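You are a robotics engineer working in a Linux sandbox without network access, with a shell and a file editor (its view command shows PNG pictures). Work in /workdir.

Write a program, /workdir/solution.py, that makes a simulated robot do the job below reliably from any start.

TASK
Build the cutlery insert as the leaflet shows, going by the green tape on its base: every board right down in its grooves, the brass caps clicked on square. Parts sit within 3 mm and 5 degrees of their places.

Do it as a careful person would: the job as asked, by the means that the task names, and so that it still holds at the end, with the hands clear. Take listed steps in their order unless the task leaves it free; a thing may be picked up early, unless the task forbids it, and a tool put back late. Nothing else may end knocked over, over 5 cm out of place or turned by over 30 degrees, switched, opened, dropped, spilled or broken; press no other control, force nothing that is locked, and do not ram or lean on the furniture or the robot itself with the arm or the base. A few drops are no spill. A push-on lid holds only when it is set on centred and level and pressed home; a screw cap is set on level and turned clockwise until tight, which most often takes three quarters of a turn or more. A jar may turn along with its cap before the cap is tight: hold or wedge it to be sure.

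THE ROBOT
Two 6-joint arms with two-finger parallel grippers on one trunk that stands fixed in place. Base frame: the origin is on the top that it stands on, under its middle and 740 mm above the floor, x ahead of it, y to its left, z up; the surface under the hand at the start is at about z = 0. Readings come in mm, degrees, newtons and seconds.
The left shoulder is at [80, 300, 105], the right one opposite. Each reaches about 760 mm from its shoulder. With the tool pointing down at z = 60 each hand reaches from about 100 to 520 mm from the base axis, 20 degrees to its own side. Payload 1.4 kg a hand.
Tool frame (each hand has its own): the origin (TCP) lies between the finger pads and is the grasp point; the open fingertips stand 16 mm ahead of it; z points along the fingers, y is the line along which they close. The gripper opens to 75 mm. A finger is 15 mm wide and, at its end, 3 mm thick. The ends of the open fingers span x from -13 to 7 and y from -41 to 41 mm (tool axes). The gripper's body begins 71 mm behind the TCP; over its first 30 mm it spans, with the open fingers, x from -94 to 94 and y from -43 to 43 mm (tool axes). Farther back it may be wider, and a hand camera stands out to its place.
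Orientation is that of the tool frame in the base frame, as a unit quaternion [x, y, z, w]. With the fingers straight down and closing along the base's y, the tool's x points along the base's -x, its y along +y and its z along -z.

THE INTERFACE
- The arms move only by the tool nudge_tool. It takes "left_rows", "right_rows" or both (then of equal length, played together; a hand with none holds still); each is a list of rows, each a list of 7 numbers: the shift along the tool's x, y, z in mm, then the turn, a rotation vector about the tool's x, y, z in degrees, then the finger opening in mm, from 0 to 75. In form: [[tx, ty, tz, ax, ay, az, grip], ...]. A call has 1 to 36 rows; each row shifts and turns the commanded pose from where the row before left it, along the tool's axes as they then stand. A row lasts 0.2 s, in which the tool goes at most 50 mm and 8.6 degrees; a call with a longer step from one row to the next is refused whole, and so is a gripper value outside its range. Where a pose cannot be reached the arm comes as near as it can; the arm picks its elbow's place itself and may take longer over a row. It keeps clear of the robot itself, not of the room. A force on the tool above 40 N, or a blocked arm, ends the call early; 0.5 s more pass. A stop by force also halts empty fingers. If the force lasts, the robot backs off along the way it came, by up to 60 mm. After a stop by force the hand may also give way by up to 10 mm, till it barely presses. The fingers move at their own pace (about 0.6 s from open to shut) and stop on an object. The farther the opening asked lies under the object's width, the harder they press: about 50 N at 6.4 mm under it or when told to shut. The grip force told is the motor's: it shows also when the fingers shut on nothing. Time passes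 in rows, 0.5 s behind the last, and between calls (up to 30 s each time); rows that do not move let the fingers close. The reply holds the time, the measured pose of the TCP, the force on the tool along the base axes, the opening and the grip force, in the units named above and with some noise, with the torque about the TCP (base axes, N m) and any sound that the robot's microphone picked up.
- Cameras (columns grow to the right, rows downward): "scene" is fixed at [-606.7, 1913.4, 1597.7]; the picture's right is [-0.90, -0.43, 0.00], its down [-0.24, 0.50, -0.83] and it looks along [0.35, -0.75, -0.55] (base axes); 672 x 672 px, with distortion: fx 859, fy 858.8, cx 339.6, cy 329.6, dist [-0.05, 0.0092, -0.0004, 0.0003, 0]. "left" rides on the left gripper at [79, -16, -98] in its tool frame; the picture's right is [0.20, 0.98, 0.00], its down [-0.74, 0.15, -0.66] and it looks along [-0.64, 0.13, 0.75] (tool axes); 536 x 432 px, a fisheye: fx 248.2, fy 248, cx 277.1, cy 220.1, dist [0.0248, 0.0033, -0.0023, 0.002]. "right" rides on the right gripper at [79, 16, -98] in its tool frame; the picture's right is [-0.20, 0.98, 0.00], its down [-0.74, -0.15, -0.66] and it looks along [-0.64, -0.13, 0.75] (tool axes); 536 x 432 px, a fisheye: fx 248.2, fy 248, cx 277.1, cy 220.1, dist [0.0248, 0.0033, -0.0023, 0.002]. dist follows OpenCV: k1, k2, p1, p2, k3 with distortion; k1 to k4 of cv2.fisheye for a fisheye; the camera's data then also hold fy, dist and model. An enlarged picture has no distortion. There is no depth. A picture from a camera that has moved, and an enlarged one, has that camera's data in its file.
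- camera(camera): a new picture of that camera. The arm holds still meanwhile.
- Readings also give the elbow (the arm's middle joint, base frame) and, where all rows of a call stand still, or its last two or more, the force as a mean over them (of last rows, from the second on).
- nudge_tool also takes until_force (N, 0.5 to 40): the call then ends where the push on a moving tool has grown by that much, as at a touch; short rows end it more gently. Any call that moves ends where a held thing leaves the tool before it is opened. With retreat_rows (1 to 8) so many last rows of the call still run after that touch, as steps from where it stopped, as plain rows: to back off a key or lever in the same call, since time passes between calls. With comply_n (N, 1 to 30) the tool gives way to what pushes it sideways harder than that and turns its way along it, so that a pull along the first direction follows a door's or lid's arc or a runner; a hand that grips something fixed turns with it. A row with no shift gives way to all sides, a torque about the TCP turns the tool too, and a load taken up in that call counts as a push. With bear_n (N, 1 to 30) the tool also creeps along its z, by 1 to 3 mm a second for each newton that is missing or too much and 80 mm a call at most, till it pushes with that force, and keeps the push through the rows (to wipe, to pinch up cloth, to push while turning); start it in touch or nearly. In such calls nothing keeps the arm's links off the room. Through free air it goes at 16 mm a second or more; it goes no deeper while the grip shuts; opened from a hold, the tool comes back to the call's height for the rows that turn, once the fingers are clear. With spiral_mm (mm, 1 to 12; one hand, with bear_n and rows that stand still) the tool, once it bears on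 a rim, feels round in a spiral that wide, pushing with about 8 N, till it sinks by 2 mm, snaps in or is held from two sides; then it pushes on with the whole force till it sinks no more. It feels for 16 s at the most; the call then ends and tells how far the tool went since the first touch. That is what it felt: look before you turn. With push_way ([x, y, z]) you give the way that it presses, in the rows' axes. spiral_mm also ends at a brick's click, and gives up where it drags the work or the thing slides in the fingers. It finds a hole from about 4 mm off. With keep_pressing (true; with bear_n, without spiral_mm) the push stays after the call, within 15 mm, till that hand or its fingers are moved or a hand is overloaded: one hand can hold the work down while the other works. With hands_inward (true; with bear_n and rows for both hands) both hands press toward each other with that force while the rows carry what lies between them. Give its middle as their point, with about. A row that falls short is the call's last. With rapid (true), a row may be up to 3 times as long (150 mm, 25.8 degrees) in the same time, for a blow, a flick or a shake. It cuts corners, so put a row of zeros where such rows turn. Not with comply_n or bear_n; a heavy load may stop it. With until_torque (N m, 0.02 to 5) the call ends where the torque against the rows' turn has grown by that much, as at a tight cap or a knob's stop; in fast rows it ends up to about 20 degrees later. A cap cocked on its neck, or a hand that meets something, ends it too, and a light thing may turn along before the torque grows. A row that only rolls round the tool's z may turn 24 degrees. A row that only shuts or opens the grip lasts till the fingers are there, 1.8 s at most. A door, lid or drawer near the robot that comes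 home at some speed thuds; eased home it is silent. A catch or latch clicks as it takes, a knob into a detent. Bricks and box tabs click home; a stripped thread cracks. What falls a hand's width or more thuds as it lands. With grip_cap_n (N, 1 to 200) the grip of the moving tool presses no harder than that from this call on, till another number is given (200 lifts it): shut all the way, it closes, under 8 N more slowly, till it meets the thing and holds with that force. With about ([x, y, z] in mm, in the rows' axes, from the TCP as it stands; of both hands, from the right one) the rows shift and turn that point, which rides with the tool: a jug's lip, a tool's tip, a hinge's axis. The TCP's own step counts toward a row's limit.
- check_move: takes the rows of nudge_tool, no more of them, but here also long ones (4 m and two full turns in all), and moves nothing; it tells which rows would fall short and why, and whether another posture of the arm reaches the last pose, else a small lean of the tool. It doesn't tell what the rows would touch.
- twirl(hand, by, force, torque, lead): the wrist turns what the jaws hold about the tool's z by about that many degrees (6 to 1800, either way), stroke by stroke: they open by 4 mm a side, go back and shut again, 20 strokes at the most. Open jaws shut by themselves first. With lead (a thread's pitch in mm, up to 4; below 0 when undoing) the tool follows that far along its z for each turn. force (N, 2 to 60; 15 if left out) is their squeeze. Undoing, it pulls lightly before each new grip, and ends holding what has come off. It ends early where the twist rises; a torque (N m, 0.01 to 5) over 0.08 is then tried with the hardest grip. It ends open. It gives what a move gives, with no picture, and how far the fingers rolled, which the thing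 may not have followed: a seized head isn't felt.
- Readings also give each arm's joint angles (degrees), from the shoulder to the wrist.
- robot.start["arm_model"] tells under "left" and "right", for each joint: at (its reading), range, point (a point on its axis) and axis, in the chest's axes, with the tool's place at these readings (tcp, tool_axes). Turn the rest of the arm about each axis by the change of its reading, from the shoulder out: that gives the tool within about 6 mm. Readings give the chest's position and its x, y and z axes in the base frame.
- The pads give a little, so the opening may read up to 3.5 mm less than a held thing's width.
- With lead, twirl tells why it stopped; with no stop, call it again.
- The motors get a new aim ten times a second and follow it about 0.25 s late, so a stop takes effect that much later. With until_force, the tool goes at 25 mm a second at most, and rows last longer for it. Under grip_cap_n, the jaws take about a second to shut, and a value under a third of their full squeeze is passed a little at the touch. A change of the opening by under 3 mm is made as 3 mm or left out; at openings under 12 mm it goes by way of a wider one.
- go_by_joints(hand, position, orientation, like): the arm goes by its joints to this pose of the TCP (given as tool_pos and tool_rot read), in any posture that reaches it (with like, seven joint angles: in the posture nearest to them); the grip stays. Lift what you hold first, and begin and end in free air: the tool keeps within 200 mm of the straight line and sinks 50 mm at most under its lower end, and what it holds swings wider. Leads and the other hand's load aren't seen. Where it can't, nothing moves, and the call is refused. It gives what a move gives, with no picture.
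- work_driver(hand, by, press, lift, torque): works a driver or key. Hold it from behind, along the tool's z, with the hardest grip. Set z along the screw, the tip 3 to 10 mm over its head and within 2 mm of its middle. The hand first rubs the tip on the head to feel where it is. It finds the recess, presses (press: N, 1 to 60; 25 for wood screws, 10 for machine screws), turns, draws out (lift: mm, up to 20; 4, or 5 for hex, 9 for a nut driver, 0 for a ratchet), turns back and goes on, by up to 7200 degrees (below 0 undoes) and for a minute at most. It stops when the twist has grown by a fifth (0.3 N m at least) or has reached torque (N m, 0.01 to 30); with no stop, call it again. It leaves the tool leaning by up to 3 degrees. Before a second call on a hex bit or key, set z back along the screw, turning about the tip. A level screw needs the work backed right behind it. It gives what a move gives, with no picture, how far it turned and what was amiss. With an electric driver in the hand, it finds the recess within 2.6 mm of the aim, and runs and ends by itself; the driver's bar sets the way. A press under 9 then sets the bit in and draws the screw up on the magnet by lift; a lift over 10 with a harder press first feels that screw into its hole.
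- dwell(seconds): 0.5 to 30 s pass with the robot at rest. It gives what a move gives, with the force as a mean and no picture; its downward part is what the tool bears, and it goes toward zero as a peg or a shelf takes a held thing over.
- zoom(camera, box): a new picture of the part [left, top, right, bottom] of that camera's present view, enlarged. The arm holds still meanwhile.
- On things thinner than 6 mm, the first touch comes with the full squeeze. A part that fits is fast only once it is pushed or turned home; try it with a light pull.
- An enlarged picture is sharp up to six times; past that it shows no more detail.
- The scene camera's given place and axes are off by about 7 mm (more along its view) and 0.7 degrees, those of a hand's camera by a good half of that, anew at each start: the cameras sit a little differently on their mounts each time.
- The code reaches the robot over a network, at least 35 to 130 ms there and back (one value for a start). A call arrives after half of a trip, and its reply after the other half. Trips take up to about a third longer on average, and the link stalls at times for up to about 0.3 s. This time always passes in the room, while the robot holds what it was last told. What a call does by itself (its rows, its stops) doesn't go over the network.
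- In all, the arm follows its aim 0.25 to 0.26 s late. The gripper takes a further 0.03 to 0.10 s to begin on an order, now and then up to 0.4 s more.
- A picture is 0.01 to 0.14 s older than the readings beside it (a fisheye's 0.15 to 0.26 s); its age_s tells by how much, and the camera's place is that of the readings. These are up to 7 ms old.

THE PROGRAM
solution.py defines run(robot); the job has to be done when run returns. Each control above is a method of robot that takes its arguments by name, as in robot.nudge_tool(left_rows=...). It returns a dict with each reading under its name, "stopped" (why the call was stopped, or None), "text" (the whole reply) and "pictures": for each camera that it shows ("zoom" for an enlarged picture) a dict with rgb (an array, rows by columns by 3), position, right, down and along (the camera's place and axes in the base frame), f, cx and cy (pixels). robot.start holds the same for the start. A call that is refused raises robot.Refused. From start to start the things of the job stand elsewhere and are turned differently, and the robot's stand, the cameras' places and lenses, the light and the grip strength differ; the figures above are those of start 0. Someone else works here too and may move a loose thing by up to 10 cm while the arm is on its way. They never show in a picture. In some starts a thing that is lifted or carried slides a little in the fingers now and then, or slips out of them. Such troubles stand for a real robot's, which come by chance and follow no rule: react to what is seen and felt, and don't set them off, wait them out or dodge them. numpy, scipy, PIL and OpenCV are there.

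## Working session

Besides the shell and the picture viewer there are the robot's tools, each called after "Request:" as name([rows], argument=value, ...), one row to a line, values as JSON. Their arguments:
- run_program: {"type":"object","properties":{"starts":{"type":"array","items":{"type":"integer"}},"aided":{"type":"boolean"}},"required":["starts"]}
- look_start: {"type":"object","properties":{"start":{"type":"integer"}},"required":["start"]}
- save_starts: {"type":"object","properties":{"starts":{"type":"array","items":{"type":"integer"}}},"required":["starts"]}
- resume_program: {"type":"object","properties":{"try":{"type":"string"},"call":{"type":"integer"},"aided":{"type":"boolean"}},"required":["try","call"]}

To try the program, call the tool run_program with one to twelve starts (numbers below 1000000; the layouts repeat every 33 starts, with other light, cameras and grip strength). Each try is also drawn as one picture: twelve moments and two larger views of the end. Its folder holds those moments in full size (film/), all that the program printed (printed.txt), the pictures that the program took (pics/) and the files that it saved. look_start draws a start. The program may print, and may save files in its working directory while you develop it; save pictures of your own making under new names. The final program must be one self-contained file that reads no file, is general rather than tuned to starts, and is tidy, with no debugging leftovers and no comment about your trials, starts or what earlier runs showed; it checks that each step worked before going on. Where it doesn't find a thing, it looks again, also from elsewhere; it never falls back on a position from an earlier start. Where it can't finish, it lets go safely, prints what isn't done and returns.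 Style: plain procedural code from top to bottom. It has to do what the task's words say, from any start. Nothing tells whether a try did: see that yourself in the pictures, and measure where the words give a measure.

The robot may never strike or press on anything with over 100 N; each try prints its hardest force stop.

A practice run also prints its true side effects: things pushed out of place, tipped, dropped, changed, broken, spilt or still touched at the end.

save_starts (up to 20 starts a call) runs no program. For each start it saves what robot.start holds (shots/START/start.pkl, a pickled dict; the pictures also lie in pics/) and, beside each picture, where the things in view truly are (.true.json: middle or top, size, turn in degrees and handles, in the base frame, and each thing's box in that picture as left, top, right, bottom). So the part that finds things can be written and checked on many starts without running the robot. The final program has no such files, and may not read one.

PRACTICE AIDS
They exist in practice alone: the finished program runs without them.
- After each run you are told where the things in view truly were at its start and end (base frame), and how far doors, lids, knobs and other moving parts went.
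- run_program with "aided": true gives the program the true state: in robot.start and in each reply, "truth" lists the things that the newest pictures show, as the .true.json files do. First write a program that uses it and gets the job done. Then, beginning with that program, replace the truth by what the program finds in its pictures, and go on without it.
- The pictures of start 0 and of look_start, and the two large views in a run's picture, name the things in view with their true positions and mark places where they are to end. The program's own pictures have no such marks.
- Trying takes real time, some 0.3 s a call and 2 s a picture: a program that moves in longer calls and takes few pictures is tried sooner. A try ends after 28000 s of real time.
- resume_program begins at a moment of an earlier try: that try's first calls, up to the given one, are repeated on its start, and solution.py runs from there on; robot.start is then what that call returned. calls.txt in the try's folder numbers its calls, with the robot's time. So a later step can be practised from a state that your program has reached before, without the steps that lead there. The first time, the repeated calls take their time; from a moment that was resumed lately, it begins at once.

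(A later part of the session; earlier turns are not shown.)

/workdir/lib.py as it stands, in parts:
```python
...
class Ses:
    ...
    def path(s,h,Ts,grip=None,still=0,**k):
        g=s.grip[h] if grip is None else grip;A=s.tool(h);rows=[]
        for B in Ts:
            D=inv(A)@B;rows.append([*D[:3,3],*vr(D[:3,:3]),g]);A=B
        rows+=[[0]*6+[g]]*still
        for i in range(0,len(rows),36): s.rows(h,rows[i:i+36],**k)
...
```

```bash
cd /workdir && cat src/30_vision.py src/35_space.py src/40_motion.py
```

```text
# ---------------------------------------------------------------- pictures and edge fitting

FINGER = np.array([(5, 0, 17), (5, 3, 17), (-6, 0, 17), (-6, 3, 17), (5, 25, -44), (5, 25, -58), (5, 0, -58),
                   (-75, 0, -58), (-75, 25, -58)], float)
PALM = np.array([*itertools.product((-80, 3), (-62, 62), (-57, -100)), (-16, 30, -150), (-16, -30, -150)], float)
WIDE = (0.0, -0.2, 1.0)     # windows of a hand camera: middle and half width, as tangents
NEAR = (0.0, -0.6, 0.55)
SIDES = ((-0.7, -0.45, 0.7), (0.7, -0.45, 0.7))


def given_camera(picture):
    T = shift(*picture["position"])
    T[:3, :3] = Rotation.from_matrix(np.c_[picture["right"], picture["down"], picture["along"]]).as_matrix()
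    return T


def project(view, points):
    local = (points - view.pose[:3, 3]) @ view.pose[:3, :3]
    return local[..., :2] / np.maximum(local[..., 2:], 1e-3) * view.f + view.centre


def rays(view, pixels):
    return np.c_[(pixels - view.centre) / view.f, np.ones(len(pixels))] @ view.pose[:3, :3].T


def fisheye_pixel(hand, x, y):
    lens = W.lens[hand]
    angle = np.arctan(np.hypot(x, y)) + 1e-9
    return np.array([lens["cx"], lens["cy"]]) + (lens["f"] * angle * (1 + lens["dist"][0] * angle ** 2)
                                                 / np.tan(angle) * np.array([x, y]))


def shoot(hand, window):
    """An enlarged picture from a hand's camera, with its calibrated pose and a mask of the gripper."""
    x, y, half = window
    pixels = np.array([[fisheye_pixel(hand, x + i, y + j) for i in (-half, half)] for j in (-half, half)])
    limit = np.array(W.lens[hand]["rgb"].shape[1::-1])
    low = np.clip([pixels[:, 0, 0].mean(), pixels[0, :, 1].mean()], 0, limit - 20)
    high = np.clip([pixels[:, 1, 0].mean(), pixels[1, :, 1].mean()], low + 20, limit)
    frame = np.r_[low, high].round().astype(int).tolist()
    picture = W.robot.zoom(camera=hand, box=frame)["pictures"]["zoom"]
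    view = SimpleNamespace(hand=hand, rgb=picture["rgb"], f=picture["f"], centre=np.array([picture["cx"], picture["cy"]]),
                           joints=joints(hand), given=given_camera(picture), pose=W.camera[hand])
    free = np.ones(view.rgb.shape[:2], np.uint8)
    finger = FINGER + [0, W.reading[hand + "_opening"] / 2, 0]
    for solid in (finger, finger * [1, -1, 1], PALM):
        cv2.fillConvexPoly(free, cv2.convexHull(np.clip(project(view, solid), -2e4, 2e4).astype(np.int32)), 0)
    view.free = cv2.distanceTransform(free, cv2.DIST_L2, 3) > 3 + view.f / 90
    view.pose = true_camera(hand, view.joints, view.given)
    return view


def window_on(hand, points, margin):
    """The window that shows these points from where the hand is."""
    local = apply(inv(tool(hand) @ W.camera[hand]), points)
    tangents = np.clip(local[:, :2] / np.maximum(local[:, 2:], 10), (-1.4, -1.2), (1.4, 0.7))
    low, high = tangents.min(0), tangents.max(0)
    return (*(low + high) / 2, (high - low).max() / 2 + margin / max(local[:, 2].mean(), 60))


def box_hits(origin, directions, boxes):
    with np.errstate(divide="ignore", invalid="ignore"):
        a = (boxes[:, :3] - origin) / directions[:, None]
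        b = (boxes[:, 3:6] - origin) / directions[:, None]
    entries = np.minimum(a, b)
    entry = entries.max(2)
    return np.where((entry <= np.maximum(a, b).min(2)) & (entry > 0), entry, np.inf), entries


def cast(view, pixels, scene):
    """Depth, expected log colour and index in the scene of what these pixels show."""
    eye, directions = view.pose[:3, 3], rays(view, pixels)
    depth = np.full(len(pixels), np.inf)
    colour = np.tile(COLOURS[MAT], (len(pixels), 1))
    owner = np.full(len(pixels), -1)
    for index, (kind, T) in enumerate(scene):
        origin, local = apply(inv(T), eye), directions @ T[:3, :3]
        near = np.flatnonzero(box_hits(origin, local, BOUNDS[kind][None])[0][:, 0] < depth)
        if len(near):
            hits, entries = box_hits(origin, local[near], BOXES[kind])
            first, each = hits.argmin(1), np.arange(len(near))
            front = hits[each, first] < depth[near]
            near, first, each = near[front], first[front], each[front]
            shade = (kind != "cap") * 0.35 * (1 - np.abs(T[2, entries[each, first].argmax(1)]))
            depth[near], owner[near] = hits[each, first], index
            shade += 0.5 * in_groove(kind, origin + depth[near, None] * local[near])
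            colour[near] = COLOURS[BOXES[kind][first, 6].astype(int)] - shade[:, None]
    return depth, colour, owner


def in_view(view, pixels, border=5):
    size = len(view.rgb)
    cells = np.clip(pixels, 0, size - 1).astype(int)
    return ((pixels > border) & (pixels < size - 1 - border)).all(-1) & view.free[cells[..., 1], cells[..., 0]]


def visible_edges(view, things, others):
    """The things' edge points that should show: place, direction, pixel, normal, colour step and weight."""
    scene = things + others
    points = np.vstack([apply(T, EDGES[kind][:, :3]) for kind, T in things])
    steps = np.vstack([EDGES[kind][:, 3:6] * EDGES[kind][:, 6:] @ T[:3, :3].T for kind, T in things])
    pixels = project(view, points)
    keep = np.flatnonzero(in_view(view, pixels))
    keep = keep[cast(view, pixels[keep], scene)[0] > (points[keep] - view.pose[:3, 3]) @ view.pose[:3, 2] - 0.3]
    points, steps, pixels = points[keep], steps[keep], pixels[keep]
    along = project(view, points + steps) - pixels
    length = norm(along, axis=1) + 1e-6
    normals = along[:, ::-1] * [-1, 1] / length[:, None]
    change = (cast(view, pixels + 1.5 * normals, scene)[1] - cast(view, pixels - 1.5 * normals, scene)[1]) @ FEATURES.T
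    contrast = norm(change, axis=1)
    keep = contrast > 0.1
    return SimpleNamespace(points=points[keep], steps=steps[keep], pixels=pixels[keep], normals=normals[keep],
                           channels=(change[keep] / contrast[keep, None]) @ FEATURES, contrast=contrast[keep],
                           weights=np.minimum(length[keep] / 4, 1))


def edge_profiles(view, edges, reach):
    """How much the picture changes in the expected way, from -reach to reach pixels across each edge point."""
    image = cv2.GaussianBlur(view.rgb.astype(np.float32), (0, 0), 0.7 + reach / 30) + 8
    across = np.arange(-reach - 1, reach + 2)[:, None] * edges.normals[:, None]
    colours = 0
    for step in (-1.5, 0, 1.5):
        grid = (edges.pixels + step * edges.normals[:, ::-1] * [1, -1])[:, None] + across
        colours = colours + cv2.remap(image, grid.astype(np.float32), None, cv2.INTER_LINEAR, borderMode=cv2.BORDER_REPLICATE)
    level = ndimage.uniform_filter1d(colours, 9, axis=1, mode="nearest")[:, 1:-1]
    return np.einsum("nkc,nc->nk", (colours[:, 2:] - colours[:, :-2]) / level, edges.channels) * (1 + reach / 30)


def edge_offsets(view, edges, reach):
    """Distance in pixels from each edge point to the best edge in the picture, and that edge's strength (0 to 1)."""
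    profiles = edge_profiles(view, edges, reach + 1)
    before, middle, after = profiles[:, :-2], profiles[:, 1:-1], profiles[:, 2:]
    offsets = np.arange(-reach, reach + 1)
    peaks = middle * ((middle >= before) & (middle >= after))
    at = np.arange(len(peaks)), (peaks * (1 - 0.5 * np.abs(offsets) / reach)).argmax(1)
    fine = 0.5 * (before[at] - after[at]) / np.minimum(before[at] - 2 * middle[at] + after[at], -1e-6)
    return offsets[at[1]] + np.clip(fine, -1, 1), np.clip(peaks[at] / (0.03 + 0.15 * edges.contrast), 0, 1)


def edge_slopes(view, edges, frame):
    """Pixels that each edge point moves along its normal for a twist of the things about the frame."""
    local = (edges.points - view.pose[:3, 3]) @ view.pose[:3, :3]
    slope = np.c_[edges.normals, -(edges.normals * local[:, :2]).sum(1) / local[:, 2]] * view.f / local[:, 2:]
    slope = slope @ view.pose[:3, :3].T @ frame[:3, :3]
    return np.c_[slope, np.radians(np.cross(apply(inv(frame), edges.points), slope))]


def fit(views, things, others, frame, spread, reaches):
    """Moves the things as one, with the frame, until their edges lie on those in the pictures.

    spread is the doubt about the frame's pose (six deviations or a covariance) and reaches are the shrinking
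    search ranges in mm. Gives the frame's pose, its covariance and the share of the edges that were found."""
    prior = inv(spread if np.ndim(spread) == 2 else np.diag(np.square(spread, dtype=float)))
    found = SimpleNamespace(pose=frame, cov=inv(prior), share=0.0, count=0.0)
    for reach in reaches:
        moved = [(kind, found.pose @ inv(frame) @ T) for kind, T in things]
        rows = []
        for view in views:
            edges = visible_edges(view, moved, others)
            if len(edges.points) > 3:
                slopes = edge_slopes(view, edges, found.pose)
                span = int(np.clip(reach * np.median(norm(slopes[:, :3], axis=1)), 3, 45))
                offsets, strength = edge_offsets(view, edges, span)
                rows.append(np.c_[slopes, offsets, strength, edges.weights, np.full(len(offsets), span)])
        if not rows:
            return SimpleNamespace(pose=frame, cov=inv(prior), share=0.0, count=0.0)
        rows = np.vstack(rows)
        slopes, (offsets, strength, weights, span) = rows[:, :6], rows[:, 6:].T
        away, step = untwist(inv(frame) @ found.pose), np.zeros(6)
        for width in (1.0, 0.6, 0.4, 0.3, 0.2, 0.2):
            misfit = (offsets - slopes @ step) / np.maximum(width * span, 1.0)
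            trust = weights * strength ** 2 / (1 + misfit ** 2) ** 2 / (span / 2) ** 2
            information = slopes.T @ (slopes * trust[:, None]) + prior
            step = np.linalg.solve(information, slopes.T @ (trust * offsets) - prior @ away)
        agree = (np.abs(offsets - slopes @ step) < np.maximum(1.5, 0.6 * norm(slopes[:, :3], axis=1))) & (strength > 0.4)
        found = SimpleNamespace(pose=found.pose @ twist(step), cov=inv(information),
                                share=weights @ agree / weights.sum(), count=weights @ agree)
    return found


def edge_evidence(view, edges, pixels, blur):
    """From 0 to 1: how well the picture shows each edge at these pixels (trials by edge points by 2)."""
    image = cv2.GaussianBlur(view.rgb.astype(np.float32), (0, 0), blur) + 8
    ahead, behind = (cv2.remap(image, (pixels + step * edges.normals).astype(np.float32), None, cv2.INTER_LINEAR,
                               borderMode=cv2.BORDER_REPLICATE) for step in (blur, -blur))
    change = np.einsum("knc,nc->kn", np.log(ahead / behind), edges.channels)
    return np.clip(change / (0.05 + 0.25 * edges.contrast), -0.5, 1) * in_view(view, pixels)


def slide(views, kind, T, others, reach):
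    """Slides a board along itself to where its grooves and ends are seen. Gives the pose and how well they show."""
    shifts = np.arange(-reach, reach + 0.1, 0.4)
    score, total = np.zeros(len(shifts)), 1e-6
    for view in views:
        edges = visible_edges(view, [(kind, T)], others)
        across = np.abs(edges.steps @ T[:3, 0]) < 0.1
        if across.any():
            moved = project(view, edges.points + shifts[:, None, None] * T[:3, 0])
            speed = np.abs(((project(view, edges.points + T[:3, 0]) - edges.pixels) * edges.normals).sum(1))
            weights = across * edges.weights * np.minimum(speed, 2) ** 2
            score += edge_evidence(view, edges, moved, 1.5) @ weights
            total += weights.sum()
    best = np.argmax(ndimage.gaussian_filter1d(score, 1) / total - 0.1 * np.abs(shifts) / reach)
    return T @ shift(shifts[best]), score[best] / max(total, 8)


def carried_doubt(spread, source, frame):
    """Covariance, about the frame, of a pose error with this spread about the source."""
    T = inv(frame) @ source
    carry = np.kron(np.eye(2), T[:3, :3])
    carry[:3, 3:] = np.radians(np.cross(T[:3, 3], T[:3, :3].T).T)
    return carry @ np.diag(np.square(spread)) @ carry.T


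# ---------------------------------------------------------------- room to move

def gripper_balls(opening):
    """Balls (place and radius) that cover a gripper, in its tool frame."""
    balls = [(87, y, -107, 22) for y in (-17, 17)] + [(45, 0, -125, 12), (-44, 0, -125, 38), (-44, 0, -170, 42)]
    balls += [(x, y, -76, 20) for x in (-62, -36, -10) for y in (-44, -15, 15, 44)]
    for z, side in itertools.product((16, 8, 0, -10, -24, -40, -56), (1, -1)):
        up = 16 - z
        for x, y in itertools.product(np.linspace(-6 - 0.93 * up, 5, 2 + up // 14), (0, min(3 + 0.33 * up, 25))):
            balls.append((x, side * (opening / 2 + y), z, 0))
    return np.array(balls, float)


def part_balls(kind, T):
    """Points along the edges of a part."""
    low, high = BOUNDS[kind].reshape(2, 3)
    xs = np.linspace(low[0], high[0], int((high[0] - low[0]) / 14) + 2)
    points = apply(T, list(itertools.product(xs, (low[1], high[1]), (low[2], high[2]))))
    return np.c_[points, np.zeros(len(points))]


def arm_balls(hand, q):
    """Balls along the upper arm and the forearm."""
    slopes = np.radians([q[1], q[1] + q[2] - ELBOW_BEND, q[1] + q[2] + q[3]])
    knots = np.cumsum([(20, 0, 0), *(LINKS[:, None] * np.c_[np.sin(slopes), np.zeros(3), np.cos(slopes)])], axis=0)
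    points = np.vstack([np.linspace(knots[i], knots[i + 1], n) for i, n in enumerate((5, 5, 2))])
    return np.c_[apply(shift(*W.shoulder[hand]) @ turn(z=-SIDE[hand] * q[0]), points), np.full(len(points), 48)]


def solid(T, bounds):
    """An obstacle: the way into its own frame, and its half sizes."""
    low, high = np.reshape(bounds, (2, 3))
    return inv(T @ shift(*(low + high) / 2)), (high - low) / 2


def obstacles(hand, but=(), arms=True):
    """Everything that this hand must not meet, with or without the other arm."""
    base = base_pose()
    other = other_hand(hand)
    solids = [solid(np.eye(4), (-900, -2000, -200, 1500, 2000, 0)), solid(np.eye(4), (-45, -45, 0, 45, 45, 900))]
    solids += [solid(shift(*W.shoulder[h]), (-55, -55, -110, 55, 55, 30)) for h in SIDE]
    if arms:
        solids += [solid(shift(*ball[:3]), np.repeat([-45, 45], 3)) for ball in arm_balls(other, joints(other))]
        solids.append(solid(tool(other), (-85, -65, -200, 110, 65, 16)))
    if W.base_known:
        solids.append(solid(base, (-140, -200, 0, 140, 200, FLOOR)))
        for x, y in itertools.product((POST_X, -POST_X), (POST_Y, -POST_Y)):
            solids += [solid(base @ shift(x, y), (-12, -12, 0, 12, 12, POST_TOP)),
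                       solid(base @ shift(x, y), (-4, -4, 0, 4, 4, POST_TOP + 8))]
    solids += [solid(pose_of(part), BOUNDS[part.kind]) for part in W.parts
               if part is not W.held[hand] and not any(part is spared for spared in but)]
    solids += W.fixtures
    return np.array([way for way, _ in solids]), np.array([half for _, half in solids])


def gap(balls, solids):
    """Least distance of the balls from the obstacles; below 0 where they meet."""
    ways, halves = solids
    beyond = np.abs(balls[:, :3] @ ways[:, :3, :3].transpose(0, 2, 1) + ways[:, None, :3, 3]) - halves[:, None]
    return (norm(np.maximum(beyond, 0), axis=2) + np.minimum(beyond.max(2), 0) - balls[:, 3]).min()


def placed(balls, T):
    return np.c_[apply(T, balls[:, :3]), balls[:, 3]]


# ---------------------------------------------------------------- moving

REST = np.array([-80.0, -10, 85, 80, 90, 0])
DITHER = np.outer((1, -0.8, 0.6, -0.4, 0.25, -0.12, 0), (0.5, 0.5, -0.7, 1, 1, 1))


def drive(hand, aims, opening=None, still=0, **options):
    """Plays commanded poses, one a row, and then some rows at rest. Gives the reason of a stop, if any."""
    W.opening[hand] = W.opening[hand] if opening is None else float(opening)
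    rows = []
    for aim in aims:
        step = untwist(inv(W.aim[hand]) @ aim)
        count = int(max(norm(step[:3]) / 45, norm(step[3:]) / 8)) + 1
        poses = [between(W.aim[hand], aim, k / count) for k in range(count + 1)]
        rows += [untwist(inv(A) @ B).tolist() + [W.opening[hand]] for A, B in zip(poses, poses[1:])]
        W.aim[hand] = aim
    rows += [[0.0] * 6 + [W.opening[hand]]] * still
    for first in range(0, len(rows), 36):
        W.reading = W.robot.nudge_tool(**{hand + "_rows": rows[first:first + 36]}, **options)
        if W.reading["stopped"]:
            W.aim[hand] = forward(hand, inverse(hand, read_pose(hand)) + W.lag[hand])
            return W.reading["stopped"]
    return None


def move(hand, aims, opening=None):
    """A move that must not be stopped."""
    stop = drive(hand, aims, opening, still=2)
    if stop:
        raise Trouble("the %s hand was stopped: %s" % (hand, stop))


def command(hand, q):
    """The commanded pose at which the joints come to rest at q."""
    return forward(hand, np.clip(q + W.lag[hand], JOINT_LOW - [1, 1, 6, 1, 1, 1], JOINT_HIGH + 1))


def aim_for(hand, T):
    return command(hand, joints_for(hand, T))


def note_lag(hand):
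    """In free air: remembers how far the joints rest from their command."""
    W.lag[hand] = inverse(hand, W.aim[hand]) - inverse(hand, read_pose(hand))


def straight(hand, T, step):
    """Commanded poses along a straight line from the present command to T."""
    start = tool_at(hand, inverse(hand, W.aim[hand]) - W.lag[hand])
    way = untwist(inv(start) @ T)
    count = int(max(norm(way[:3]) / step, norm(way[3:]) / 4)) + 1
    return [aim_for(hand, between(start, T, k / count)) for k in range(1, count + 1)]


def dither(hand, T, size=1.0):
    """Commanded poses that sway ever less about T, so that the joints' friction leaves the hand right there."""
    q = joints_for(hand, T)
    return [command(hand, q + size * sway) for sway in DITHER]


def settle(hand, T, size=1.0, opening=None):
    move(hand, straight(hand, T, 15) + dither(hand, T, size), opening)
    note_lag(hand)


def joint_line(knots):
    """Joint angles along the knots, in steps of one row, slower at both ends."""
    lengths = np.r_[0, np.cumsum([max(np.abs(b - a) / (3.5, 3.5, 4, 6, 6, 7)) + 1e-6 for a, b in zip(knots, knots[1:])])]
    shares = np.linspace(0, 1, int(1.25 * lengths[-1]) + 3)
    shares = shares - 0.08 * np.sin(2 * np.pi * shares)
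    return np.array([np.interp(shares * lengths[-1], lengths, angles) for angles in np.transpose(knots)]).T


def route(hand, T):
    """Joint angles of a free way to T: the direct one, or a raised one."""
    start, end = joints(hand), np.clip(joints_for(hand, T), JOINT_LOW, JOINT_HIGH)
    solids = obstacles(hand)
    balls = gripper_balls(W.opening[hand])
    if W.held[hand]:
        balls = np.vstack([balls, part_balls(W.held[hand].kind, W.held[hand].pose)])

    def room(q):
        return gap(np.vstack([placed(balls, tool_at(hand, q)), arm_balls(hand, q)[2:]]), solids)

    def raised(q, by):
        return np.clip(q - [0, by, 0, 0, 0, 0], JOINT_LOW, JOINT_HIGH)

    def spare(line):
        """The least room beyond what is wanted; less is wanted near an end that is tight itself."""
        places = np.array([tool_at(hand, q)[:3, 3] for q in line])
        wanted = np.minimum(*(free - 4 + 0.25 * norm(places - places[i], axis=1) for i, free in ends))
        return (np.array([room(q) for q in line]) - np.minimum(wanted, 25)).min()

    ends = (0, room(start)), (-1, room(end))
    ways = [[raised(start, by), raised(end, by)] for by in (0, 4, 8, 13, 20)]
    for upper, elbow in ((0, 90), (-20, 110), (15, 65), (-30, 90)):
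        folded = [np.array([q[0], upper, elbow, 70, 90, q[5]]) for q in (start, end)]
        ways += [[raised(start, 8), via, raised(end, 8)] for via in (np.mean(folded, 0), *folded)]
        ways.append([raised(start, 8), *folded, raised(end, 8)])
    tried = []
    for way in ways:
        line = joint_line([start, *way, end])
        tried.append((spare(line), line))
        if tried[-1][0] >= 0:
            break
    least, line = max(tried, key=lambda each: each[0])
    LOG("route", hand, len(tried), least, len(line)) if len(tried) > 4 else None
    if least < -15:
        raise Trouble("no free way for the %s hand" % hand)
    return line[1:]


def travel(hand, T, opening=None, exact=False):
    """Goes through free air to T, or as near as the joints allow."""
    aims = [command(hand, q) for q in route(hand, T)] + (dither(hand, T) if exact else [])
    move(hand, aims, opening)
    if exact:
        note_lag(hand)


def rest_pose(hand):
    return tool_at(hand, REST)


def use(hand):
    """Makes room for this hand by sending the other one to its rest."""
    other = other_hand(hand)
    if np.abs(joints(other) - REST).max() > 5:
        travel(other, rest_pose(other))


def anchor(hand, T):
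    """Goes to a pose by the joints, which makes the commanded pose known."""
    aim = aim_for(hand, T)
    W.reading = W.robot.go_by_joints(hand=hand, position=aim[:3, 3].tolist(),
                                     orientation=Rotation.from_matrix(aim[:3, :3]).as_quat().tolist())
    W.aim[hand] = aim


def setup(robot):
    W.robot, W.reading, W.lens = robot, robot.start, robot.start["pictures"]
    W.state = np.zeros(27)
    W.doubt = np.diag(np.square([40, 40, 5] + 2 * [1, 1, 1, 2.5, 2.5, 2.5, 4, 4, 4, 0.5, 0.5, 0.5]))
    W.base_known, W.parts, W.fixtures, W.rack_places = False, [], [], []
    W.shoulder, W.mount, W.camera, W.aim, W.lag, W.opening, W.held = {}, {}, {}, {}, {}, {}, {}
    for hand in SIDE:
        model = robot.start["arm_model"][hand]
        W.shoulder[hand] = np.add(robot.start["chest position"], [*model["point"][0][:2], model["point"][1][2]])
        W.mount[hand] = inv(read_pose(hand)) @ given_camera(robot.start["pictures"][hand])
        W.camera[hand], W.aim[hand] = W.mount[hand], read_pose(hand)
        W.lag[hand], W.opening[hand], W.held[hand] = np.zeros(6), 75.0, None
```

```bash
cd /workdir && cat src/50_calibrate.py src/60_handle.py src/70_plan.py src/90_run.py dev.py solution.py
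```

```text
# ---------------------------------------------------------------- calibration

ARM_NOISE = (1.0, 1.0, 1.0, 0.3, 0.3, 0.3)      # what the calibration cannot explain of a camera's pose


def reaches_for(doubt):
    """Shrinking search ranges for a fit whose start is this far off."""
    return [reach for reach in (32, 22, 14, 9, 6, 4) if reach < 3 * doubt] + [2.5, 1.5, 1]


def see_base(views, guess=None):
    """Fits the base with what is built into it and refines the calibration.

    Gives the pose at which the base appears from this place of the hand, or None."""
    view = views[0]

    def seen_with(state):
        return inv(true_camera(view.hand, view.joints, view.given, state)) @ base_pose(state)

    expected = inv(seen_with(W.state))
    slopes = np.array([10 * untwist(expected @ seen_with(W.state + step / 10)) for step in np.eye(len(W.state))]).T
    doubt = slopes @ W.doubt @ slopes.T + carried_doubt(ARM_NOISE, view.pose, base_pose())
    built = [("base", base_pose())] + scenery(part for part in W.parts if part.slot and part.kind != "cap")
    loose = scenery(part for part in W.parts if not part.slot or part.kind == "cap")
    start = base_pose() if guess is None else guess
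    built = [(kind, start @ inv(base_pose()) @ T) for kind, T in built]
    found = fit(views, built, loose, start, doubt, reaches_for(np.sqrt(np.trace(doubt[:3, :3]))))
    LOG("base", view.hand, found, untwist(inv(base_pose()) @ found.pose), views=views, scene=[(k, found.pose @ inv(start) @ T) for k, T in built], others=loose)
    if found.share < 0.4 or found.count < 60:
        return None
    seen = inv(view.pose) @ found.pose
    gain = W.doubt @ slopes.T @ inv(doubt)
    W.state = W.state + gain @ untwist(inv(base_pose()) @ found.pose)
    W.doubt = W.doubt - gain @ (doubt - found.cov) @ gain.T + np.diag(W.doubt.diagonal()) * 2e-4
    for each in views:
        each.pose = true_camera(each.hand, each.joints, each.given)
    return view.pose @ seen


def fingertip_ray(hand, tip):
    """Direction, in the camera's frame, of the very end of the dark finger that should be at tip."""
    local = apply(inv(W.camera[hand]), tip)
    view = shoot(hand, (*local[:2] / local[2], 0.2))
    view.pose = W.camera[hand]
    grey = cv2.GaussianBlur(view.rgb.astype(np.float32).mean(2), (0, 0), 1.5)
    behind = np.median(grey[:len(grey) // 4])
    finger = np.percentile(grey[-len(grey) // 4:], 8)
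    labels, _ = ndimage.label(ndimage.binary_opening(grey < (behind + finger) / 2, iterations=3))
    sizes = np.bincount(labels[-len(grey) // 4:].ravel())[1:]
    if behind < 1.5 * finger or not len(sizes):
        return None
    pixels = np.argwhere(labels == sizes.argmax() + 1)[:, ::-1]
    outward = project(view, tip) - project(view, tip + [0, np.sign(tip[1]), -5])
    far = pixels @ outward / norm(outward)
    end = pixels[far > far.max() - 0.005 * view.f].mean(0) + 0.002 * view.f * outward / norm(outward)
    return np.r_[(end - view.centre) / view.f, 1]


def calibrate_fingers(hand):
    """Finds where the camera sits relative to the fingers, from their tips at two openings."""
    tips, directions = [], []
    for opening in (75, 16):
        drive(hand, [], opening, still=4)
        for side in (1, -1):
            tip = np.array([4.5, side * (W.reading[hand + "_opening"] / 2 + 1.25), 16])
            direction = fingertip_ray(hand, tip)
            if direction is None:
                return False
            tips.append(tip)
            directions.append(W.mount[hand][:3, :3] @ direction / norm(direction))
    across = np.array([np.eye(3) - np.outer(d, d) for d in directions])
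    place = np.linalg.solve(across.sum(0), np.einsum("nij,nj->i", across, tips))
    misfit = np.abs(np.einsum("nij,nj->ni", across, tips - place)).max()
    LOG("fingers", hand, place - W.mount[hand][:3, 3], misfit)
    if misfit > 1.2 or norm(place - W.mount[hand][:3, 3]) > 16:
        return False
    W.camera[hand] = shift(*place - W.mount[hand][:3, 3]) @ W.mount[hand]
    return True


# ---------------------------------------------------------------- handling parts

OPENING = {kind: size[1] + 20 for kind, size in SIZE.items()}
OPEN_GRIPPER = {kind: gripper_balls(opening) for kind, opening in OPENING.items()}


def surroundings(part):
    return [("base", base_pose())] + scenery(other for other in W.parts if other is not part)


def fit_part(part, views, T, doubt):
    """Fits a part that is near T; for a board, first across and then along it."""
    others = surroundings(part)
    found = fit(views, [(part.kind, T)], others, T, doubt, reaches_for(np.sqrt(doubt[1, 1])))
    along = 1.0
    if part.kind != "cap":
        T, along = slide(views, part.kind, found.pose, others, 2 + 3 * np.sqrt(doubt[0, 0]))
        found = fit(views, [(part.kind, T)], others, T, doubt, (2, 1.5, 1))
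    found.along = along
    return found


def see_part(part, views, spread):
    """Fits a part that stands on the bench or in the base."""
    T = pose_of(part)
    found = fit_part(part, views, T, np.diag(np.square(spread, dtype=float)) + carried_doubt(ARM_NOISE, views[0].pose, T))
    LOG("part", part.kind, found, found.along, untwist(inv(T) @ found.pose), views=views, scene=[(part.kind, found.pose)], others=surroundings(part))
    return found


def part_window(hand, kind, T):
    """The window on that stretch of a part which lies between the fingers and the camera."""
    low, high = BOUNDS[kind].reshape(2, 3)
    ends = np.clip(apply(inv(T) @ tool(hand), [(-25, 0, 20), (105, 0, 0)])[:, 0], low[0], high[0])
    return window_on(hand, apply(T, list(itertools.product(ends, (low[1], high[1]), (0, low[2])))), 12)


def see_held(hand, spread):
    part = W.held[hand]
    T = pose_of(part)
    views = [shoot(hand, part_window(hand, part.kind, T))]
    found = fit_part(part, views, T, np.diag(np.square(spread, dtype=float)))
    LOG("held", part.kind, found, found.along, untwist(inv(T) @ found.pose), views=views, scene=[(part.kind, found.pose)], others=surroundings(part))
    part.pose = inv(tool(hand)) @ found.pose
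    return found


def status(hand, text, T):
    LOG(text, untwist(inv(T) @ tool(hand)), "F", np.array(W.reading[hand + "_contact_force"]), W.reading[hand + "_opening"], W.reading["stopped"], W.reading["text"].split("sound")[1][:80] if "sound" in W.reading["text"] else "")


def lower(hand, T, clear):
    """Goes straight down to T. Where it is still this far above T, it learns how the joints trail."""
    move(hand, straight(hand, shift(z=clear) @ T, 6))
    note_lag(hand)
    move(hand, straight(hand, T, 4))


def pick(hand, part, grip, lean):
    kind = part.kind
    reach = leaning(grip, lean)
    travel(hand, shift(z=70) @ pose_of(part) @ reach, OPENING[kind], exact=True)
    found = see_part(part, [shoot(hand, WIDE), shoot(hand, part_window(hand, kind, pose_of(part)))], (6, 6, 1, 0.5, 0.5, 3))
    part.pose = inv(base_pose()) @ found.pose
    settle(hand, shift(z=32) @ found.pose @ reach, 0.6)
    found = see_part(part, [shoot(hand, WIDE), shoot(hand, part_window(hand, kind, pose_of(part)))], (2, 2, 1, 0.5, 0.5, 1))
    T = found.pose @ reach
    lower(hand, T, 12)
    status(hand, "down", T)
    away = untwist(inv(found.pose) @ tool(hand) @ inv(reach))
    closing = grip[:3, 1]
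    away[:3] -= closing * (away[:3] @ closing)
    away[3:] = closing * (away[3:] @ closing)
    drive(hand, [], 0, still=4)
    status(hand, "shut", T)
    part.pose, part.slot, part.parked, W.held[hand] = inv(twist(away) @ grip), None, False, part
    move(hand, straight(hand, shift(z=SIZE[kind][2] + 25) @ T, 10))
    see_held(hand, (2, 1, 1.5, 1, 1.5, 1))


def put(hand, place, grooved):
    part = W.held[hand]
    entry = 10 if part.kind == "cap" else SIZE[part.kind][2] if grooved else 0
    travel(hand, shift(z=max(entry, 40) + 22) @ base_pose() @ place @ inv(part.pose), exact=True)
    for _ in range(2):
        see_held(hand, (1, 0.5, 1, 0.3, 0.5, 0.3))
        base = see_base([shoot(hand, window) for window in SIDES])
        base = base_pose() if base is None else base
        T = base @ place @ inv(part.pose)
        LOG("off", untwist(inv(base @ place) @ pose_of(part)))
        settle(hand, shift(z=entry + 12) @ T, 0.6)
    lower(hand, shift(z=max(entry - 14, 0)) @ T, min(entry, 14) + 4)
    status(hand, "in", shift(z=max(entry - 14, 0)) @ T)
    see_held(hand, (1, 0.5, 2, 0.3, 3, 0.3))
    LOG("off", untwist(inv(base @ place) @ pose_of(part)))
    for depth in ((5, 12, 22, 35) if part.kind == "cap" and grooved else (3,)):
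        drive(hand, straight(hand, shift(z=-depth) @ T, 6), still=2)
        status(hand, "home %d" % depth, T)
    if part.kind == "cap":
        move(hand, straight(hand, shift(z=-2) @ T, 10))
    drive(hand, [], OPENING[part.kind], still=4)
    status(hand, "open", T)
    part.pose, W.held[hand] = place, None
    move(hand, straight(hand, shift(z=60) @ T, 12))
    see_part(part, [shoot(hand, WIDE), shoot(hand, part_window(hand, part.kind, pose_of(part)))], (1, 1, 2, 0.5, 0.5, 0.5))


# ---------------------------------------------------------------- choosing hands, grips and resting places

def slat_slot(row, column):
    return upright(row * ROW, (1.5 - column) * COLUMN, FLOOR + 46, 90)


# The leaflet's steps, in the base's frame. Slat columns are counted from the tape, and row -1 is the tape's row.
STEPS = [("long wall", [upright(side * POST_X, 0, POST_TOP, side * 90) for side in (1, -1)]),
         ("short wall", [upright(0, side * POST_Y, POST_TOP, 90 + side * 90) for side in (1, -1)]),
         ("divider", [upright(0, k * COLUMN, FLOOR + 46, 0) for k in (0, 1, -1)]),
         ("slat", [slat_slot(1, 0), slat_slot(1, 1), slat_slot(1, 2), slat_slot(-1, 2)]),
         ("slat", [slat_slot(row, 3) for row in (1, 0, -1)]),
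         ("cap", [upright(x, y, POST_TOP + 12, 0) for x in (POST_X, -POST_X) for y in (POST_Y, -POST_Y)])]
SPARE_SLOTS = [slat_slot(0, 0), slat_slot(-1, 0), slat_slot(0, 1), slat_slot(-1, 1), slat_slot(0, 2)]
ALIKE = {"long wall": (0,), "short wall": (0,), "divider": (0, 180), "slat": (0, 180), "cap": (0, 90, 180, 270)}
GRIP_PLACES = {"long wall": {-28: 0, 22: 4}, "short wall": {14: 0, -30: 3, 36: 3}, "divider": {14: 0, -30: 3, 36: 3, -88: 25},
               "slat": {0: 0, -20: 6}, "cap": {0: 0}}      # how far beyond a part's middle to grip it, and the cost of that
EXTRA_MOVE = 100


def grip_choices(kind):
    """Costs and poses (the tool in the part's frame) of the grips on a part."""
    yaws, pitches, depth = ((0, 90, 180, 270), range(0, 50, 5), 9) if kind == "cap" else ((0, 180), range(-10, 35, 4), 22)
    return [(cost + abs(pitch - 6) / 3 + (pitch < 0) * 3 + max(pitch - 25, 0),
             upright(0, 0, -depth, yaw) @ shift(along) @ turn(y=180 - pitch) @ shift(z=-16))
            for yaw in yaws for pitch in pitches for along, cost in GRIP_PLACES[kind].items()]


GRIPS = {kind: grip_choices(kind) for kind in SIZE}


def leaning(grip, lean):
    """The grip leant sideways about the fingertips; the part will follow as the fingers shut."""
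    return shift(*apply(grip, (0, 0, 8))) @ turn(*lean * np.array([grip[1, 1], -grip[0, 1], 0])) @ shift(*-apply(grip, (0, 0, 8))) @ grip


def strain(hand, kind, T, rise, solids):
    """The cost of having the tool at T and lifting it from there; infinite where that cannot be done."""
    angle = leeway(hand, T)
    angle = min(angle, leeway(hand, shift(z=rise) @ T)) if angle > 0 else angle
    room = gap(placed(OPEN_GRIPPER[kind], T), solids) if angle > 0.5 else 0
    return np.inf if room < 1.5 else 20 / (angle + 0.5) + 20 / room


def grip_costs(kind, T, solids, rise, leans=(0,)):
    """For each hand and grip: the least cost at a part in pose T, and the lean that goes with it."""
    costs = np.array([[[strain(hand, kind, T @ leaning(grip, lean), rise, solids[hand]) + abs(lean) * 2 for lean in leans]
                       for _, grip in GRIPS[kind]] for hand in SIDE])
    return costs.min(2), np.take(leans, costs.argmin(2))


def resting_places(part):
    """Poses, in the base's frame, where a part may be left for the other hand or another grip."""
    kind = part.kind
    if kind == "slat":
        taken = [other.pose[:3, 3] for other in W.parts if other is not part]
        return [T @ turn(z=yaw) for T in SPARE_SLOTS + W.rack_places for yaw in ALIKE[kind]
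                if norm(np.subtract(taken, T[:3, 3]), axis=1).min() > 20]
    solids = obstacles("left", but=[part], arms=False)
    places = []
    spots = [(x, y, FLOOR) for x in (-70, 0, 70) for y in (-130, -40, 0, 40, 130) if kind != "cap"]
    spots += [(*apply(inv(base_pose()), (x, y, 0))[:2], 0) for x in range(130, 520, 40) for y in range(-480, 481, 60)]
    for (x, y, floor), yaw in itertools.product(spots, range(0, 360, 30)):
        T = upright(x, y, floor + SIZE[kind][2], yaw)
        outline = part_balls(kind, T)[1::2]
        if floor:
            flat = (np.abs(outline[:, :2]) < (POST_X + 6, POST_Y + 6)).all()
        else:
            flat = is_bare(apply(base_pose(), outline[:, :3]))
        if flat and gap(placed(outline, shift(z=24 - T[2, 3]) @ base_pose()), solids) > 14:
            places.append(T)
    return places


def choose_move(kind, slots, allowed):
    """The next move towards filling one of the allowed slots: part, hand, grip, lean and where to put it."""
    parts = [part for part in W.parts if part.kind == kind and not part.slot]
    if len(parts) < len(slots):
        raise Trouble("a %s is missing" % kind)
    own = np.array([cost for cost, _ in GRIPS[kind]])
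    rise = SIZE[kind][2] + 12
    sources = []
    for part in parts:
        solids = {hand: obstacles(hand, but=[part], arms=False) for hand in SIDE}
        sources.append(grip_costs(kind, pose_of(part), solids, rise - 10))
        if sources[-1][0].min() > 25:
            sources[-1] = grip_costs(kind, pose_of(part), solids, 20, (0, 8, -8, 16, -16, 24, -24, 32, -32))
    solids = {hand: obstacles(hand, but=[part for part in parts if part.parked], arms=False) for hand in SIDE}
    targets = [[slot @ turn(z=yaw) for yaw in ALIKE[kind]] for slot in slots]
    ends = np.array([[grip_costs(kind, base_pose() @ T, solids, rise)[0] + own for T in alike] for alike in targets])
    direct = np.array([[(source + end).min() for end in ends] for source, _ in sources])
    tries = np.array([part.tries for part in parts])[:, None]
    table = np.minimum(direct, EXTRA_MOVE + np.array([min(source.min(), 1e3) for source, _ in sources])[:, None]) + 30 * tries
    pairs = [(table[i, j] - 200 * parts[i].parked, i, j) for i, j in zip(*linear_sum_assignment(table)) if j < allowed]
    _, i, j = min(pairs)
    part, (source, leans) = parts[i], sources[i]
    places, costs = targets[j], ends[j]
    if direct[i, j] > EXTRA_MOVE:
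        rests = resting_places(part)
        solids = {hand: obstacles(hand, but=[part], arms=False) for hand in SIDE}
        at_rest = np.array([grip_costs(kind, base_pose() @ T, solids, rise)[0] for T in rests]).reshape(-1, *source.shape)
        onward = ends[j].min(0)
        for _ in range(2):
            via = at_rest + own + EXTRA_MOVE + (at_rest + onward).min(axis=(1, 2), keepdims=True)
            onward = np.minimum(onward, via.min(0, initial=np.inf))
        places, costs = places + rests, np.concatenate([costs, via])
    k, h, g = np.unravel_index(np.argmin(source + costs), costs.shape)
    if not np.isfinite(source[h, g] + costs[k, h, g]):
        raise Trouble("neither hand can bring a %s to its place" % kind)
    LOG("plan", kind, pose_of(part)[:3, 3], list(SIDE)[h], "grip", untwist(GRIPS[kind][g][1] @ shift(z=16))[:3], np.degrees(np.arcsin(GRIPS[kind][g][1][2, 0])), "lean", leans[h, g], "to", places[k][:3, 3], heading(places[k]), "cost", source[h, g], costs[k, h, g])
    return SimpleNamespace(part=part, hand=list(SIDE)[h], grip=GRIPS[kind][g][1], lean=leans[h, g], place=places[k],
                           slot=j if k < len(targets[j]) else None)


# ---------------------------------------------------------------- the job

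def new_part(kind, T):
    part = SimpleNamespace(kind=kind, pose=inv(base_pose()) @ T, slot=None, parked=False, tries=0)
    W.parts.append(part)
    return part


def open_slots(kind, first):
    """The empty slots of this kind, from the given step on."""
    filled = [part.slot for part in W.parts]
    return [(step, k) for step in range(first, len(STEPS)) for k in range(len(STEPS[step][1]))
            if STEPS[step][0] == kind and (step, k) not in filled]


def build():
    for step, (kind, _) in enumerate(STEPS):
        while True:
            slots = open_slots(kind, step)
            allowed = sum(slot[0] == step for slot in slots)
            if not allowed:
                break
            CHECKPOINT()
            plan = choose_move(kind, [STEPS[s][1][k] for s, k in slots], allowed)
            use(plan.hand)
            origin = plan.part.pose
            if kind == "slat" and not plan.part.parked:
                W.rack_places.append(origin)
            pick(plan.hand, plan.part, plan.grip, plan.lean)
            put(plan.hand, plan.place, plan.slot is not None or kind == "slat")
            plan.part.slot, plan.part.parked = (None, True) if plan.slot is None else (slots[plan.slot], False)
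"""development helpers: logging and overlays"""
import numpy as np, cv2, pickle, os, time
import main as M
np.set_printoptions(precision=2,suppress=True,linewidth=220)
N=[0];T0=time.time();SAVE=[True]
def overlay(view,scene,others=()):
    im=np.ascontiguousarray(view.rgb[...,::-1]).copy()
    if scene:
        e=M.visible_edges(view,list(scene),list(others))
        for p in e.pixels: cv2.circle(im,(int(p[0]*8),int(p[1]*8)),5,(0,0,255),-1,cv2.LINE_AA,3)
    return im
def fmt(a):
    if isinstance(a,M.SimpleNamespace) and hasattr(a,'share'): return 'share %.2f n %.0f sd %s'%(a.share,a.count,np.sqrt(np.abs(np.diag(a.cov))))
    if isinstance(a,float): return '%.2f'%a
    return str(a)
def LOG(*a,views=None,scene=None,others=()):
    tag=''
    if views and SAVE[0]:
        N[0]+=1;os.makedirs('ov',exist_ok=True);tag='[%03d]'%N[0]
        cv2.imwrite('ov/%03d.jpg'%N[0],np.hstack([overlay(v,scene,others) for v in views]),[cv2.IMWRITE_JPEG_QUALITY,88])
    with open('log.txt','a') as f: print('%.0f'%M.W.reading.get('t',0),tag,*[fmt(x) for x in a],file=f)
M.LOG=LOG
CALLS=[0]
class Counted:
    def __init__(s,r): s.r=r;s.start=r.start;s.Refused=r.Refused
    def __getattr__(s,n):
        f=getattr(s.r,n)
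        def g(**k):
            CALLS[0]+=1;return f(**k)
        return g
def CHECKPOINT():
    os.makedirs('ck',exist_ok=True)
    d={k:v for k,v in vars(M.W).items() if k not in('robot',)}
    d['reading']={k:v for k,v in d['reading'].items() if k not in('pictures',)}
    pickle.dump(d,open('ck/%04d.pkl'%CALLS[0],'wb'));LOG('checkpoint',CALLS[0],'real %.0f'%(time.time()-T0))
def restore(robot,path):
    vars(M.W).update(pickle.load(open(path,'rb')));M.W.robot=Counted(robot);CALLS[0]=int(os.path.basename(path)[:4])
M.CHECKPOINT=CHECKPOINT
import sys; sys.path.insert(0,'/workdir')
import main,pickle
from main import *
import dev
from dev import LOG
def run(robot):
    setup(robot)
    for h in SIDE:
        travel(h,rest_pose(h));anchor(h,rest_pose(h))
    V=[];TR={}
    z=robot.zoom
    def zoom(**k):
        r=z(**k)
        for t in r['truth']: TR[(t['name'],tuple(t['centre']))]=t
        return r
    W.robot=SimpleNamespace(zoom=zoom,nudge_tool=robot.nudge_tool)
    for h in SIDE:
        for roll,swings in ((90,range(-90,80,32)),(-90,range(54,-110,-32))):
            for s in swings:
                travel(h,tool_at(h,np.array([s,0,75,84,90,roll])))
                V.append(shoot(h,WIDE))
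                LOG(h,s,inverse(h,W.aim[h])-inverse(h,read_pose(h)),np.array(W.reading[h+'_contact_force']))
        travel(h,rest_pose(h))
    pickle.dump((V,list(TR.values()),{k:v for k,v in vars(W).items() if k not in('robot','reading')}),open('survey.pkl','wb'))
```

```bash
cd /workdir && cat runs/014_start17/log.txt | head -30; cat runs/014_start19/log.txt | head -30; cat > /tmp/sv.py <<'E'
import sys; sys.path.insert(0,'/workdir')
import main,pickle,cv2,numpy as np
from main import *
for s in sys.argv[1:]:
    V,T,Wd=pickle.load(open(s+'/survey.pkl','rb'))
    for t in T: print(t['name'],t['centre'],t['size'],t.get('yaw'),t.get('tilt'))
    ims=[cv2.resize(v.rgb[...,::-1],(330,330),interpolation=cv2.INTER_AREA) for v in V]
    print(len(ims))
    while len(ims)%6: ims.append(np.zeros_like(ims[0]))
    cv2.imwrite('/tmp/sv_%s.png'%s.split('start')[-1],np.vstack([np.hstack(ims[i:i+6]) for i in range(0,len(ims),6)]))
E
python /tmp/sv.py runs/014_start17 runs/014_start19
```

```text
18  left -90 [-0.06  0.48 -0.45  0.39  0.02  0.17] [ 0.6  0.3 -0.5]
22  left -58 [ 0.26  0.35 -0.52  0.25 -0.    0.01] [-0.5 -0.3 -0.5]
26  left -26 [-0.   -0.04  0.11 -0.   -0.01 -0.11] [-0.1 -0.1  0.1]
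29  left 6 [ 0.18  0.16 -0.12 -0.07  0.16  0.01] [-0.9 -0.9  0.2]
33  left 38 [ 0.03  0.25 -0.22  0.2   0.06 -0.23] [-0.2 -0.7  0. ]
36  left 70 [ 0.1  -0.13  0.06  0.1   0.2  -0.09] [-0.2  0.3  0.7]
44  left 54 [-0.3  -0.12 -0.05 -0.15 -0.04 -0.28] [ 0.3  0.3 -1. ]
48  left 22 [-0.39 -0.02 -0.2  -0.05 -0.13 -0.07] [ 0.   0.7 -0.1]
52  left -10 [-0.2   0.14 -0.23 -0.03 -0.24  0.11] [ 0.2 -0.4 -1.2]
55  left -42 [-0.29 -0.04  0.17 -0.35 -0.11 -0.04] [ 0.   0.6 -0.9]
59  left -74 [-0.38  0.08 -0.18 -0.1  -0.24 -0.21] [-0.6  0.1  0.4]
62  left -106 [-0.05  0.05 -0.1  -0.01  0.05  0.15] [ 0.8  0.4 -0.8]
72  right -90 [-0.16  0.01 -0.07  0.04 -0.15 -0.02] [-0.7 -0.7  0. ]
76  right -58 [ 0.33 -0.12  0.35 -0.13  0.13  0.06] [-0.5  0.  -2.1]
79  right -26 [ 0.34 -0.23  0.41 -0.32  0.22  0.13] [-0.1 -0.2 -0.7]
83  right 6 [ 0.33  0.13 -0.03 -0.05  0.29  0.12] [-0.3 -0.1 -0.1]
87  right 38 [ 0.33  0.02  0.18 -0.29  0.26 -0.07] [ 0.1  0.6 -0.3]
90  right 70 [ 0.1  -0.04 -0.02 -0.    0.05 -0.17] [ 0.1 -0.4  0.4]
98  right 54 [-0.24 -0.04 -0.15  0.1   0.07 -0.13] [-0.1  0.2  0.4]
102  right 22 [-0.19  0.23 -0.38  0.12 -0.2   0.08] [ 0.7  0.7 -0.3]
105  right -10 [-0.01 -0.07  0.07 -0.15 -0.04  0.1 ] [-0.9  0.4  0.2]
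109  right -42 [ 0.03 -0.53  0.66 -0.31  0.11  0.24] [ 0.1 -0.2 -0.6]
113  right -74 [ 0.12 -0.15  0.03  0.28 -0.11  0.29] [-0.1  0.6  0.7]
116  right -106 [-0.22 -0.27  0.21 -0.1  -0.14  0.02] [ 0.7 -0.3  1. ]
21  left -90 [-0.04 -0.11  0.36 -0.27  0.28  0.26] [0.2 1.  0.1]
25  left -58 [ 0.05 -0.19 -0.   -0.05  0.02 -0.2 ] [-0.3  0.7 -0.3]
28  left -26 [ 0.39 -0.1  -0.57  0.49  0.14  0.19] [ 0.8  0.6 -1.6]
32  left 6 [ 0.15 -0.15 -0.13  0.08  0.14 -0.11] [ 0.3 -0.1 -0.1]
36  left 38 [ 0.27  0.23 -0.55  0.44  0.35 -0.04] [ 0.7 -0.7 -0.2]
40  left 70 [ 0.02  0.13 -0.41  0.48 -0.12  0.01] [-0.1  0.5 -1.2]
48  left 54 [-0.07 -0.06 -0.41  0.31 -0.06 -0.19] [-1.2  1.  -2. ]
52  left 22 [-0.24 -0.19 -0.11  0.26 -0.23 -0.06] [0.  0.6 0.8]
55  left -10 [-0.19 -0.18 -0.12  0.35 -0.4   0.06] [-0.5  0.2 -0.6]
59  left -42 [-0.33  0.09 -0.27  0.39 -0.3   0.01] [-0.1 -0.3 -0.2]
63  left -74 [-0.54  0.41 -0.95  0.58 -0.29 -0.11] [0.3 0.2 0. ]
67  left -106 [-0.27  0.03 -0.31  0.24 -0.14 -0.03] [0.5 0.1 0.4]
77  right -90 [-0.17  0.12  0.03 -0.06  0.11  0.16] [ 0.2  0.7 -0.3]
80  right -58 [ 0.15 -0.31 -0.01  0.04 -0.06 -0.09] [-0.3  0.7 -1.3]
84  right -26 [ 0.11 -0.29 -0.03  0.01 -0.13  0.06] [ 0.1 -0.3 -0.3]
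88  right 6 [-0.02  0.05 -0.23  0.06 -0.12  0.02] [-0.1 -0.9 -0.6]
92  right 38 [-0.02  0.11 -0.2   0.01  0.15 -0.29] [ 0.6 -0.3  0.2]
96  right 70 [ 0.16 -0.06  0.22 -0.14  0.22 -0.03] [-0.4 -0.1 -0.2]
104  right 54 [-0.33 -0.03 -0.23 -0.04 -0.1  -0.55] [ 0.  -1.   0.1]
107  right 22 [-0.44  0.24 -0.52  0.16 -0.35 -0.15] [-0.3  0.2 -0.1]
111  right -10 [-0.25  0.08 -0.6   0.39 -0.31 -0.25] [0.6 0.  0.4]
115  right -42 [-0.5   0.59 -0.71  0.18 -0.46 -0.39] [-0.5  0.9 -0.5]
119  right -74 [-0.44  0.72 -0.81  0.38 -0.21 -0.25] [0.3 1.3 1.3]
122  right -106 [-0.29  0.31 -0.19 -0.16 -0.16 -0.16] [0.3 0.  0. ]
long oak wall [365.0, 12.0, 29.0] [363.0, 12.0, 50.0] 0.0 0
short oak wall [320.0, 98.0, 29.0] [243.0, 12.0, 50.0] 0.0 0
long oak wall [365.0, 55.0, 29.0] [363.0, 12.0, 50.0] 0.0 0
short oak wall [320.0, 141.0, 29.0] [243.0, 12.0, 50.0] 0.0 0
walnut divider [656.0, 160.0, 23.0] [251.0, 12.0, 46.0] 87.0 0
walnut divider [41.0, -525.0, 23.0] [251.0, 12.0, 46.0] 63.0 0
walnut divider [464.0, -730.0, 23.0] [251.0, 12.0, 46.0] -2.0 0
beech slat [210.0, -645.0, 27.0] [89.0, 6.0, 46.0] -90.0 0
beech slat [254.0, -645.0, 27.0] [89.0, 6.0, 46.0] -90.0 0
beech slat [298.0, -645.0, 27.0] [89.0, 6.0, 46.0] -90.0 0
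beech slat [342.0, -645.0, 27.0] [89.0, 6.0, 46.0] -90.0 0
beech slat [386.0, -645.0, 27.0] [89.0, 6.0, 46.0] -90.0 0
beech slat [430.0, -645.0, 27.0] [89.0, 6.0, 46.0] -90.0 0
beech slat [474.0, -645.0, 27.0] [89.0, 6.0, 46.0] -90.0 0
brass corner cap [502.0, 122.0, 6.0] [28.0, 28.0, 12.0] 159.0 0
brass corner cap [528.0, 193.0, 6.0] [28.0, 28.0, 12.0] -23.0 0
24
long oak wall [365.0, 512.0, 29.0] [363.0, 12.0, 50.0] 0.0 0
short oak wall [320.0, 598.0, 29.0] [243.0, 12.0, 50.0] 0.0 0
long oak wall [365.0, 555.0, 29.0] [363.0, 12.0, 50.0] 0.0 0
short oak wall [320.0, 641.0, 29.0] [243.0, 12.0, 50.0] 0.0 0
walnut divider [289.0, 777.0, 23.0] [251.0, 12.0, 46.0] -45.0 0
walnut divider [113.0, -39.0, 23.0] [251.0, 12.0, 46.0] 101.0 0
walnut divider [381.0, -275.0, 23.0] [251.0, 12.0, 46.0] -151.0 0
beech slat [210.0, -145.0, 27.0] [89.0, 6.0, 46.0] -90.0 0
beech slat [254.0, -145.0, 27.0] [89.0, 6.0, 46.0] -90.0 0
beech slat [298.0, -145.0, 27.0] [89.0, 6.0, 46.0] -90.0 0
beech slat [342.0, -145.0, 27.0] [89.0, 6.0, 46.0] -90.0 0
beech slat [386.0, -145.0, 27.0] [89.0, 6.0, 46.0] -90.0 0
beech slat [430.0, -145.0, 27.0] [89.0, 6.0, 46.0] -90.0 0
beech slat [474.0, -145.0, 27.0] [89.0, 6.0, 46.0] -90.0 0
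brass corner cap [630.0, 650.0, 6.0] [28.0, 28.0, 12.0] 160.0 0
brass corner cap [561.0, 673.0, 6.0] [28.0, 28.0, 12.0] 3.0 0
24
```

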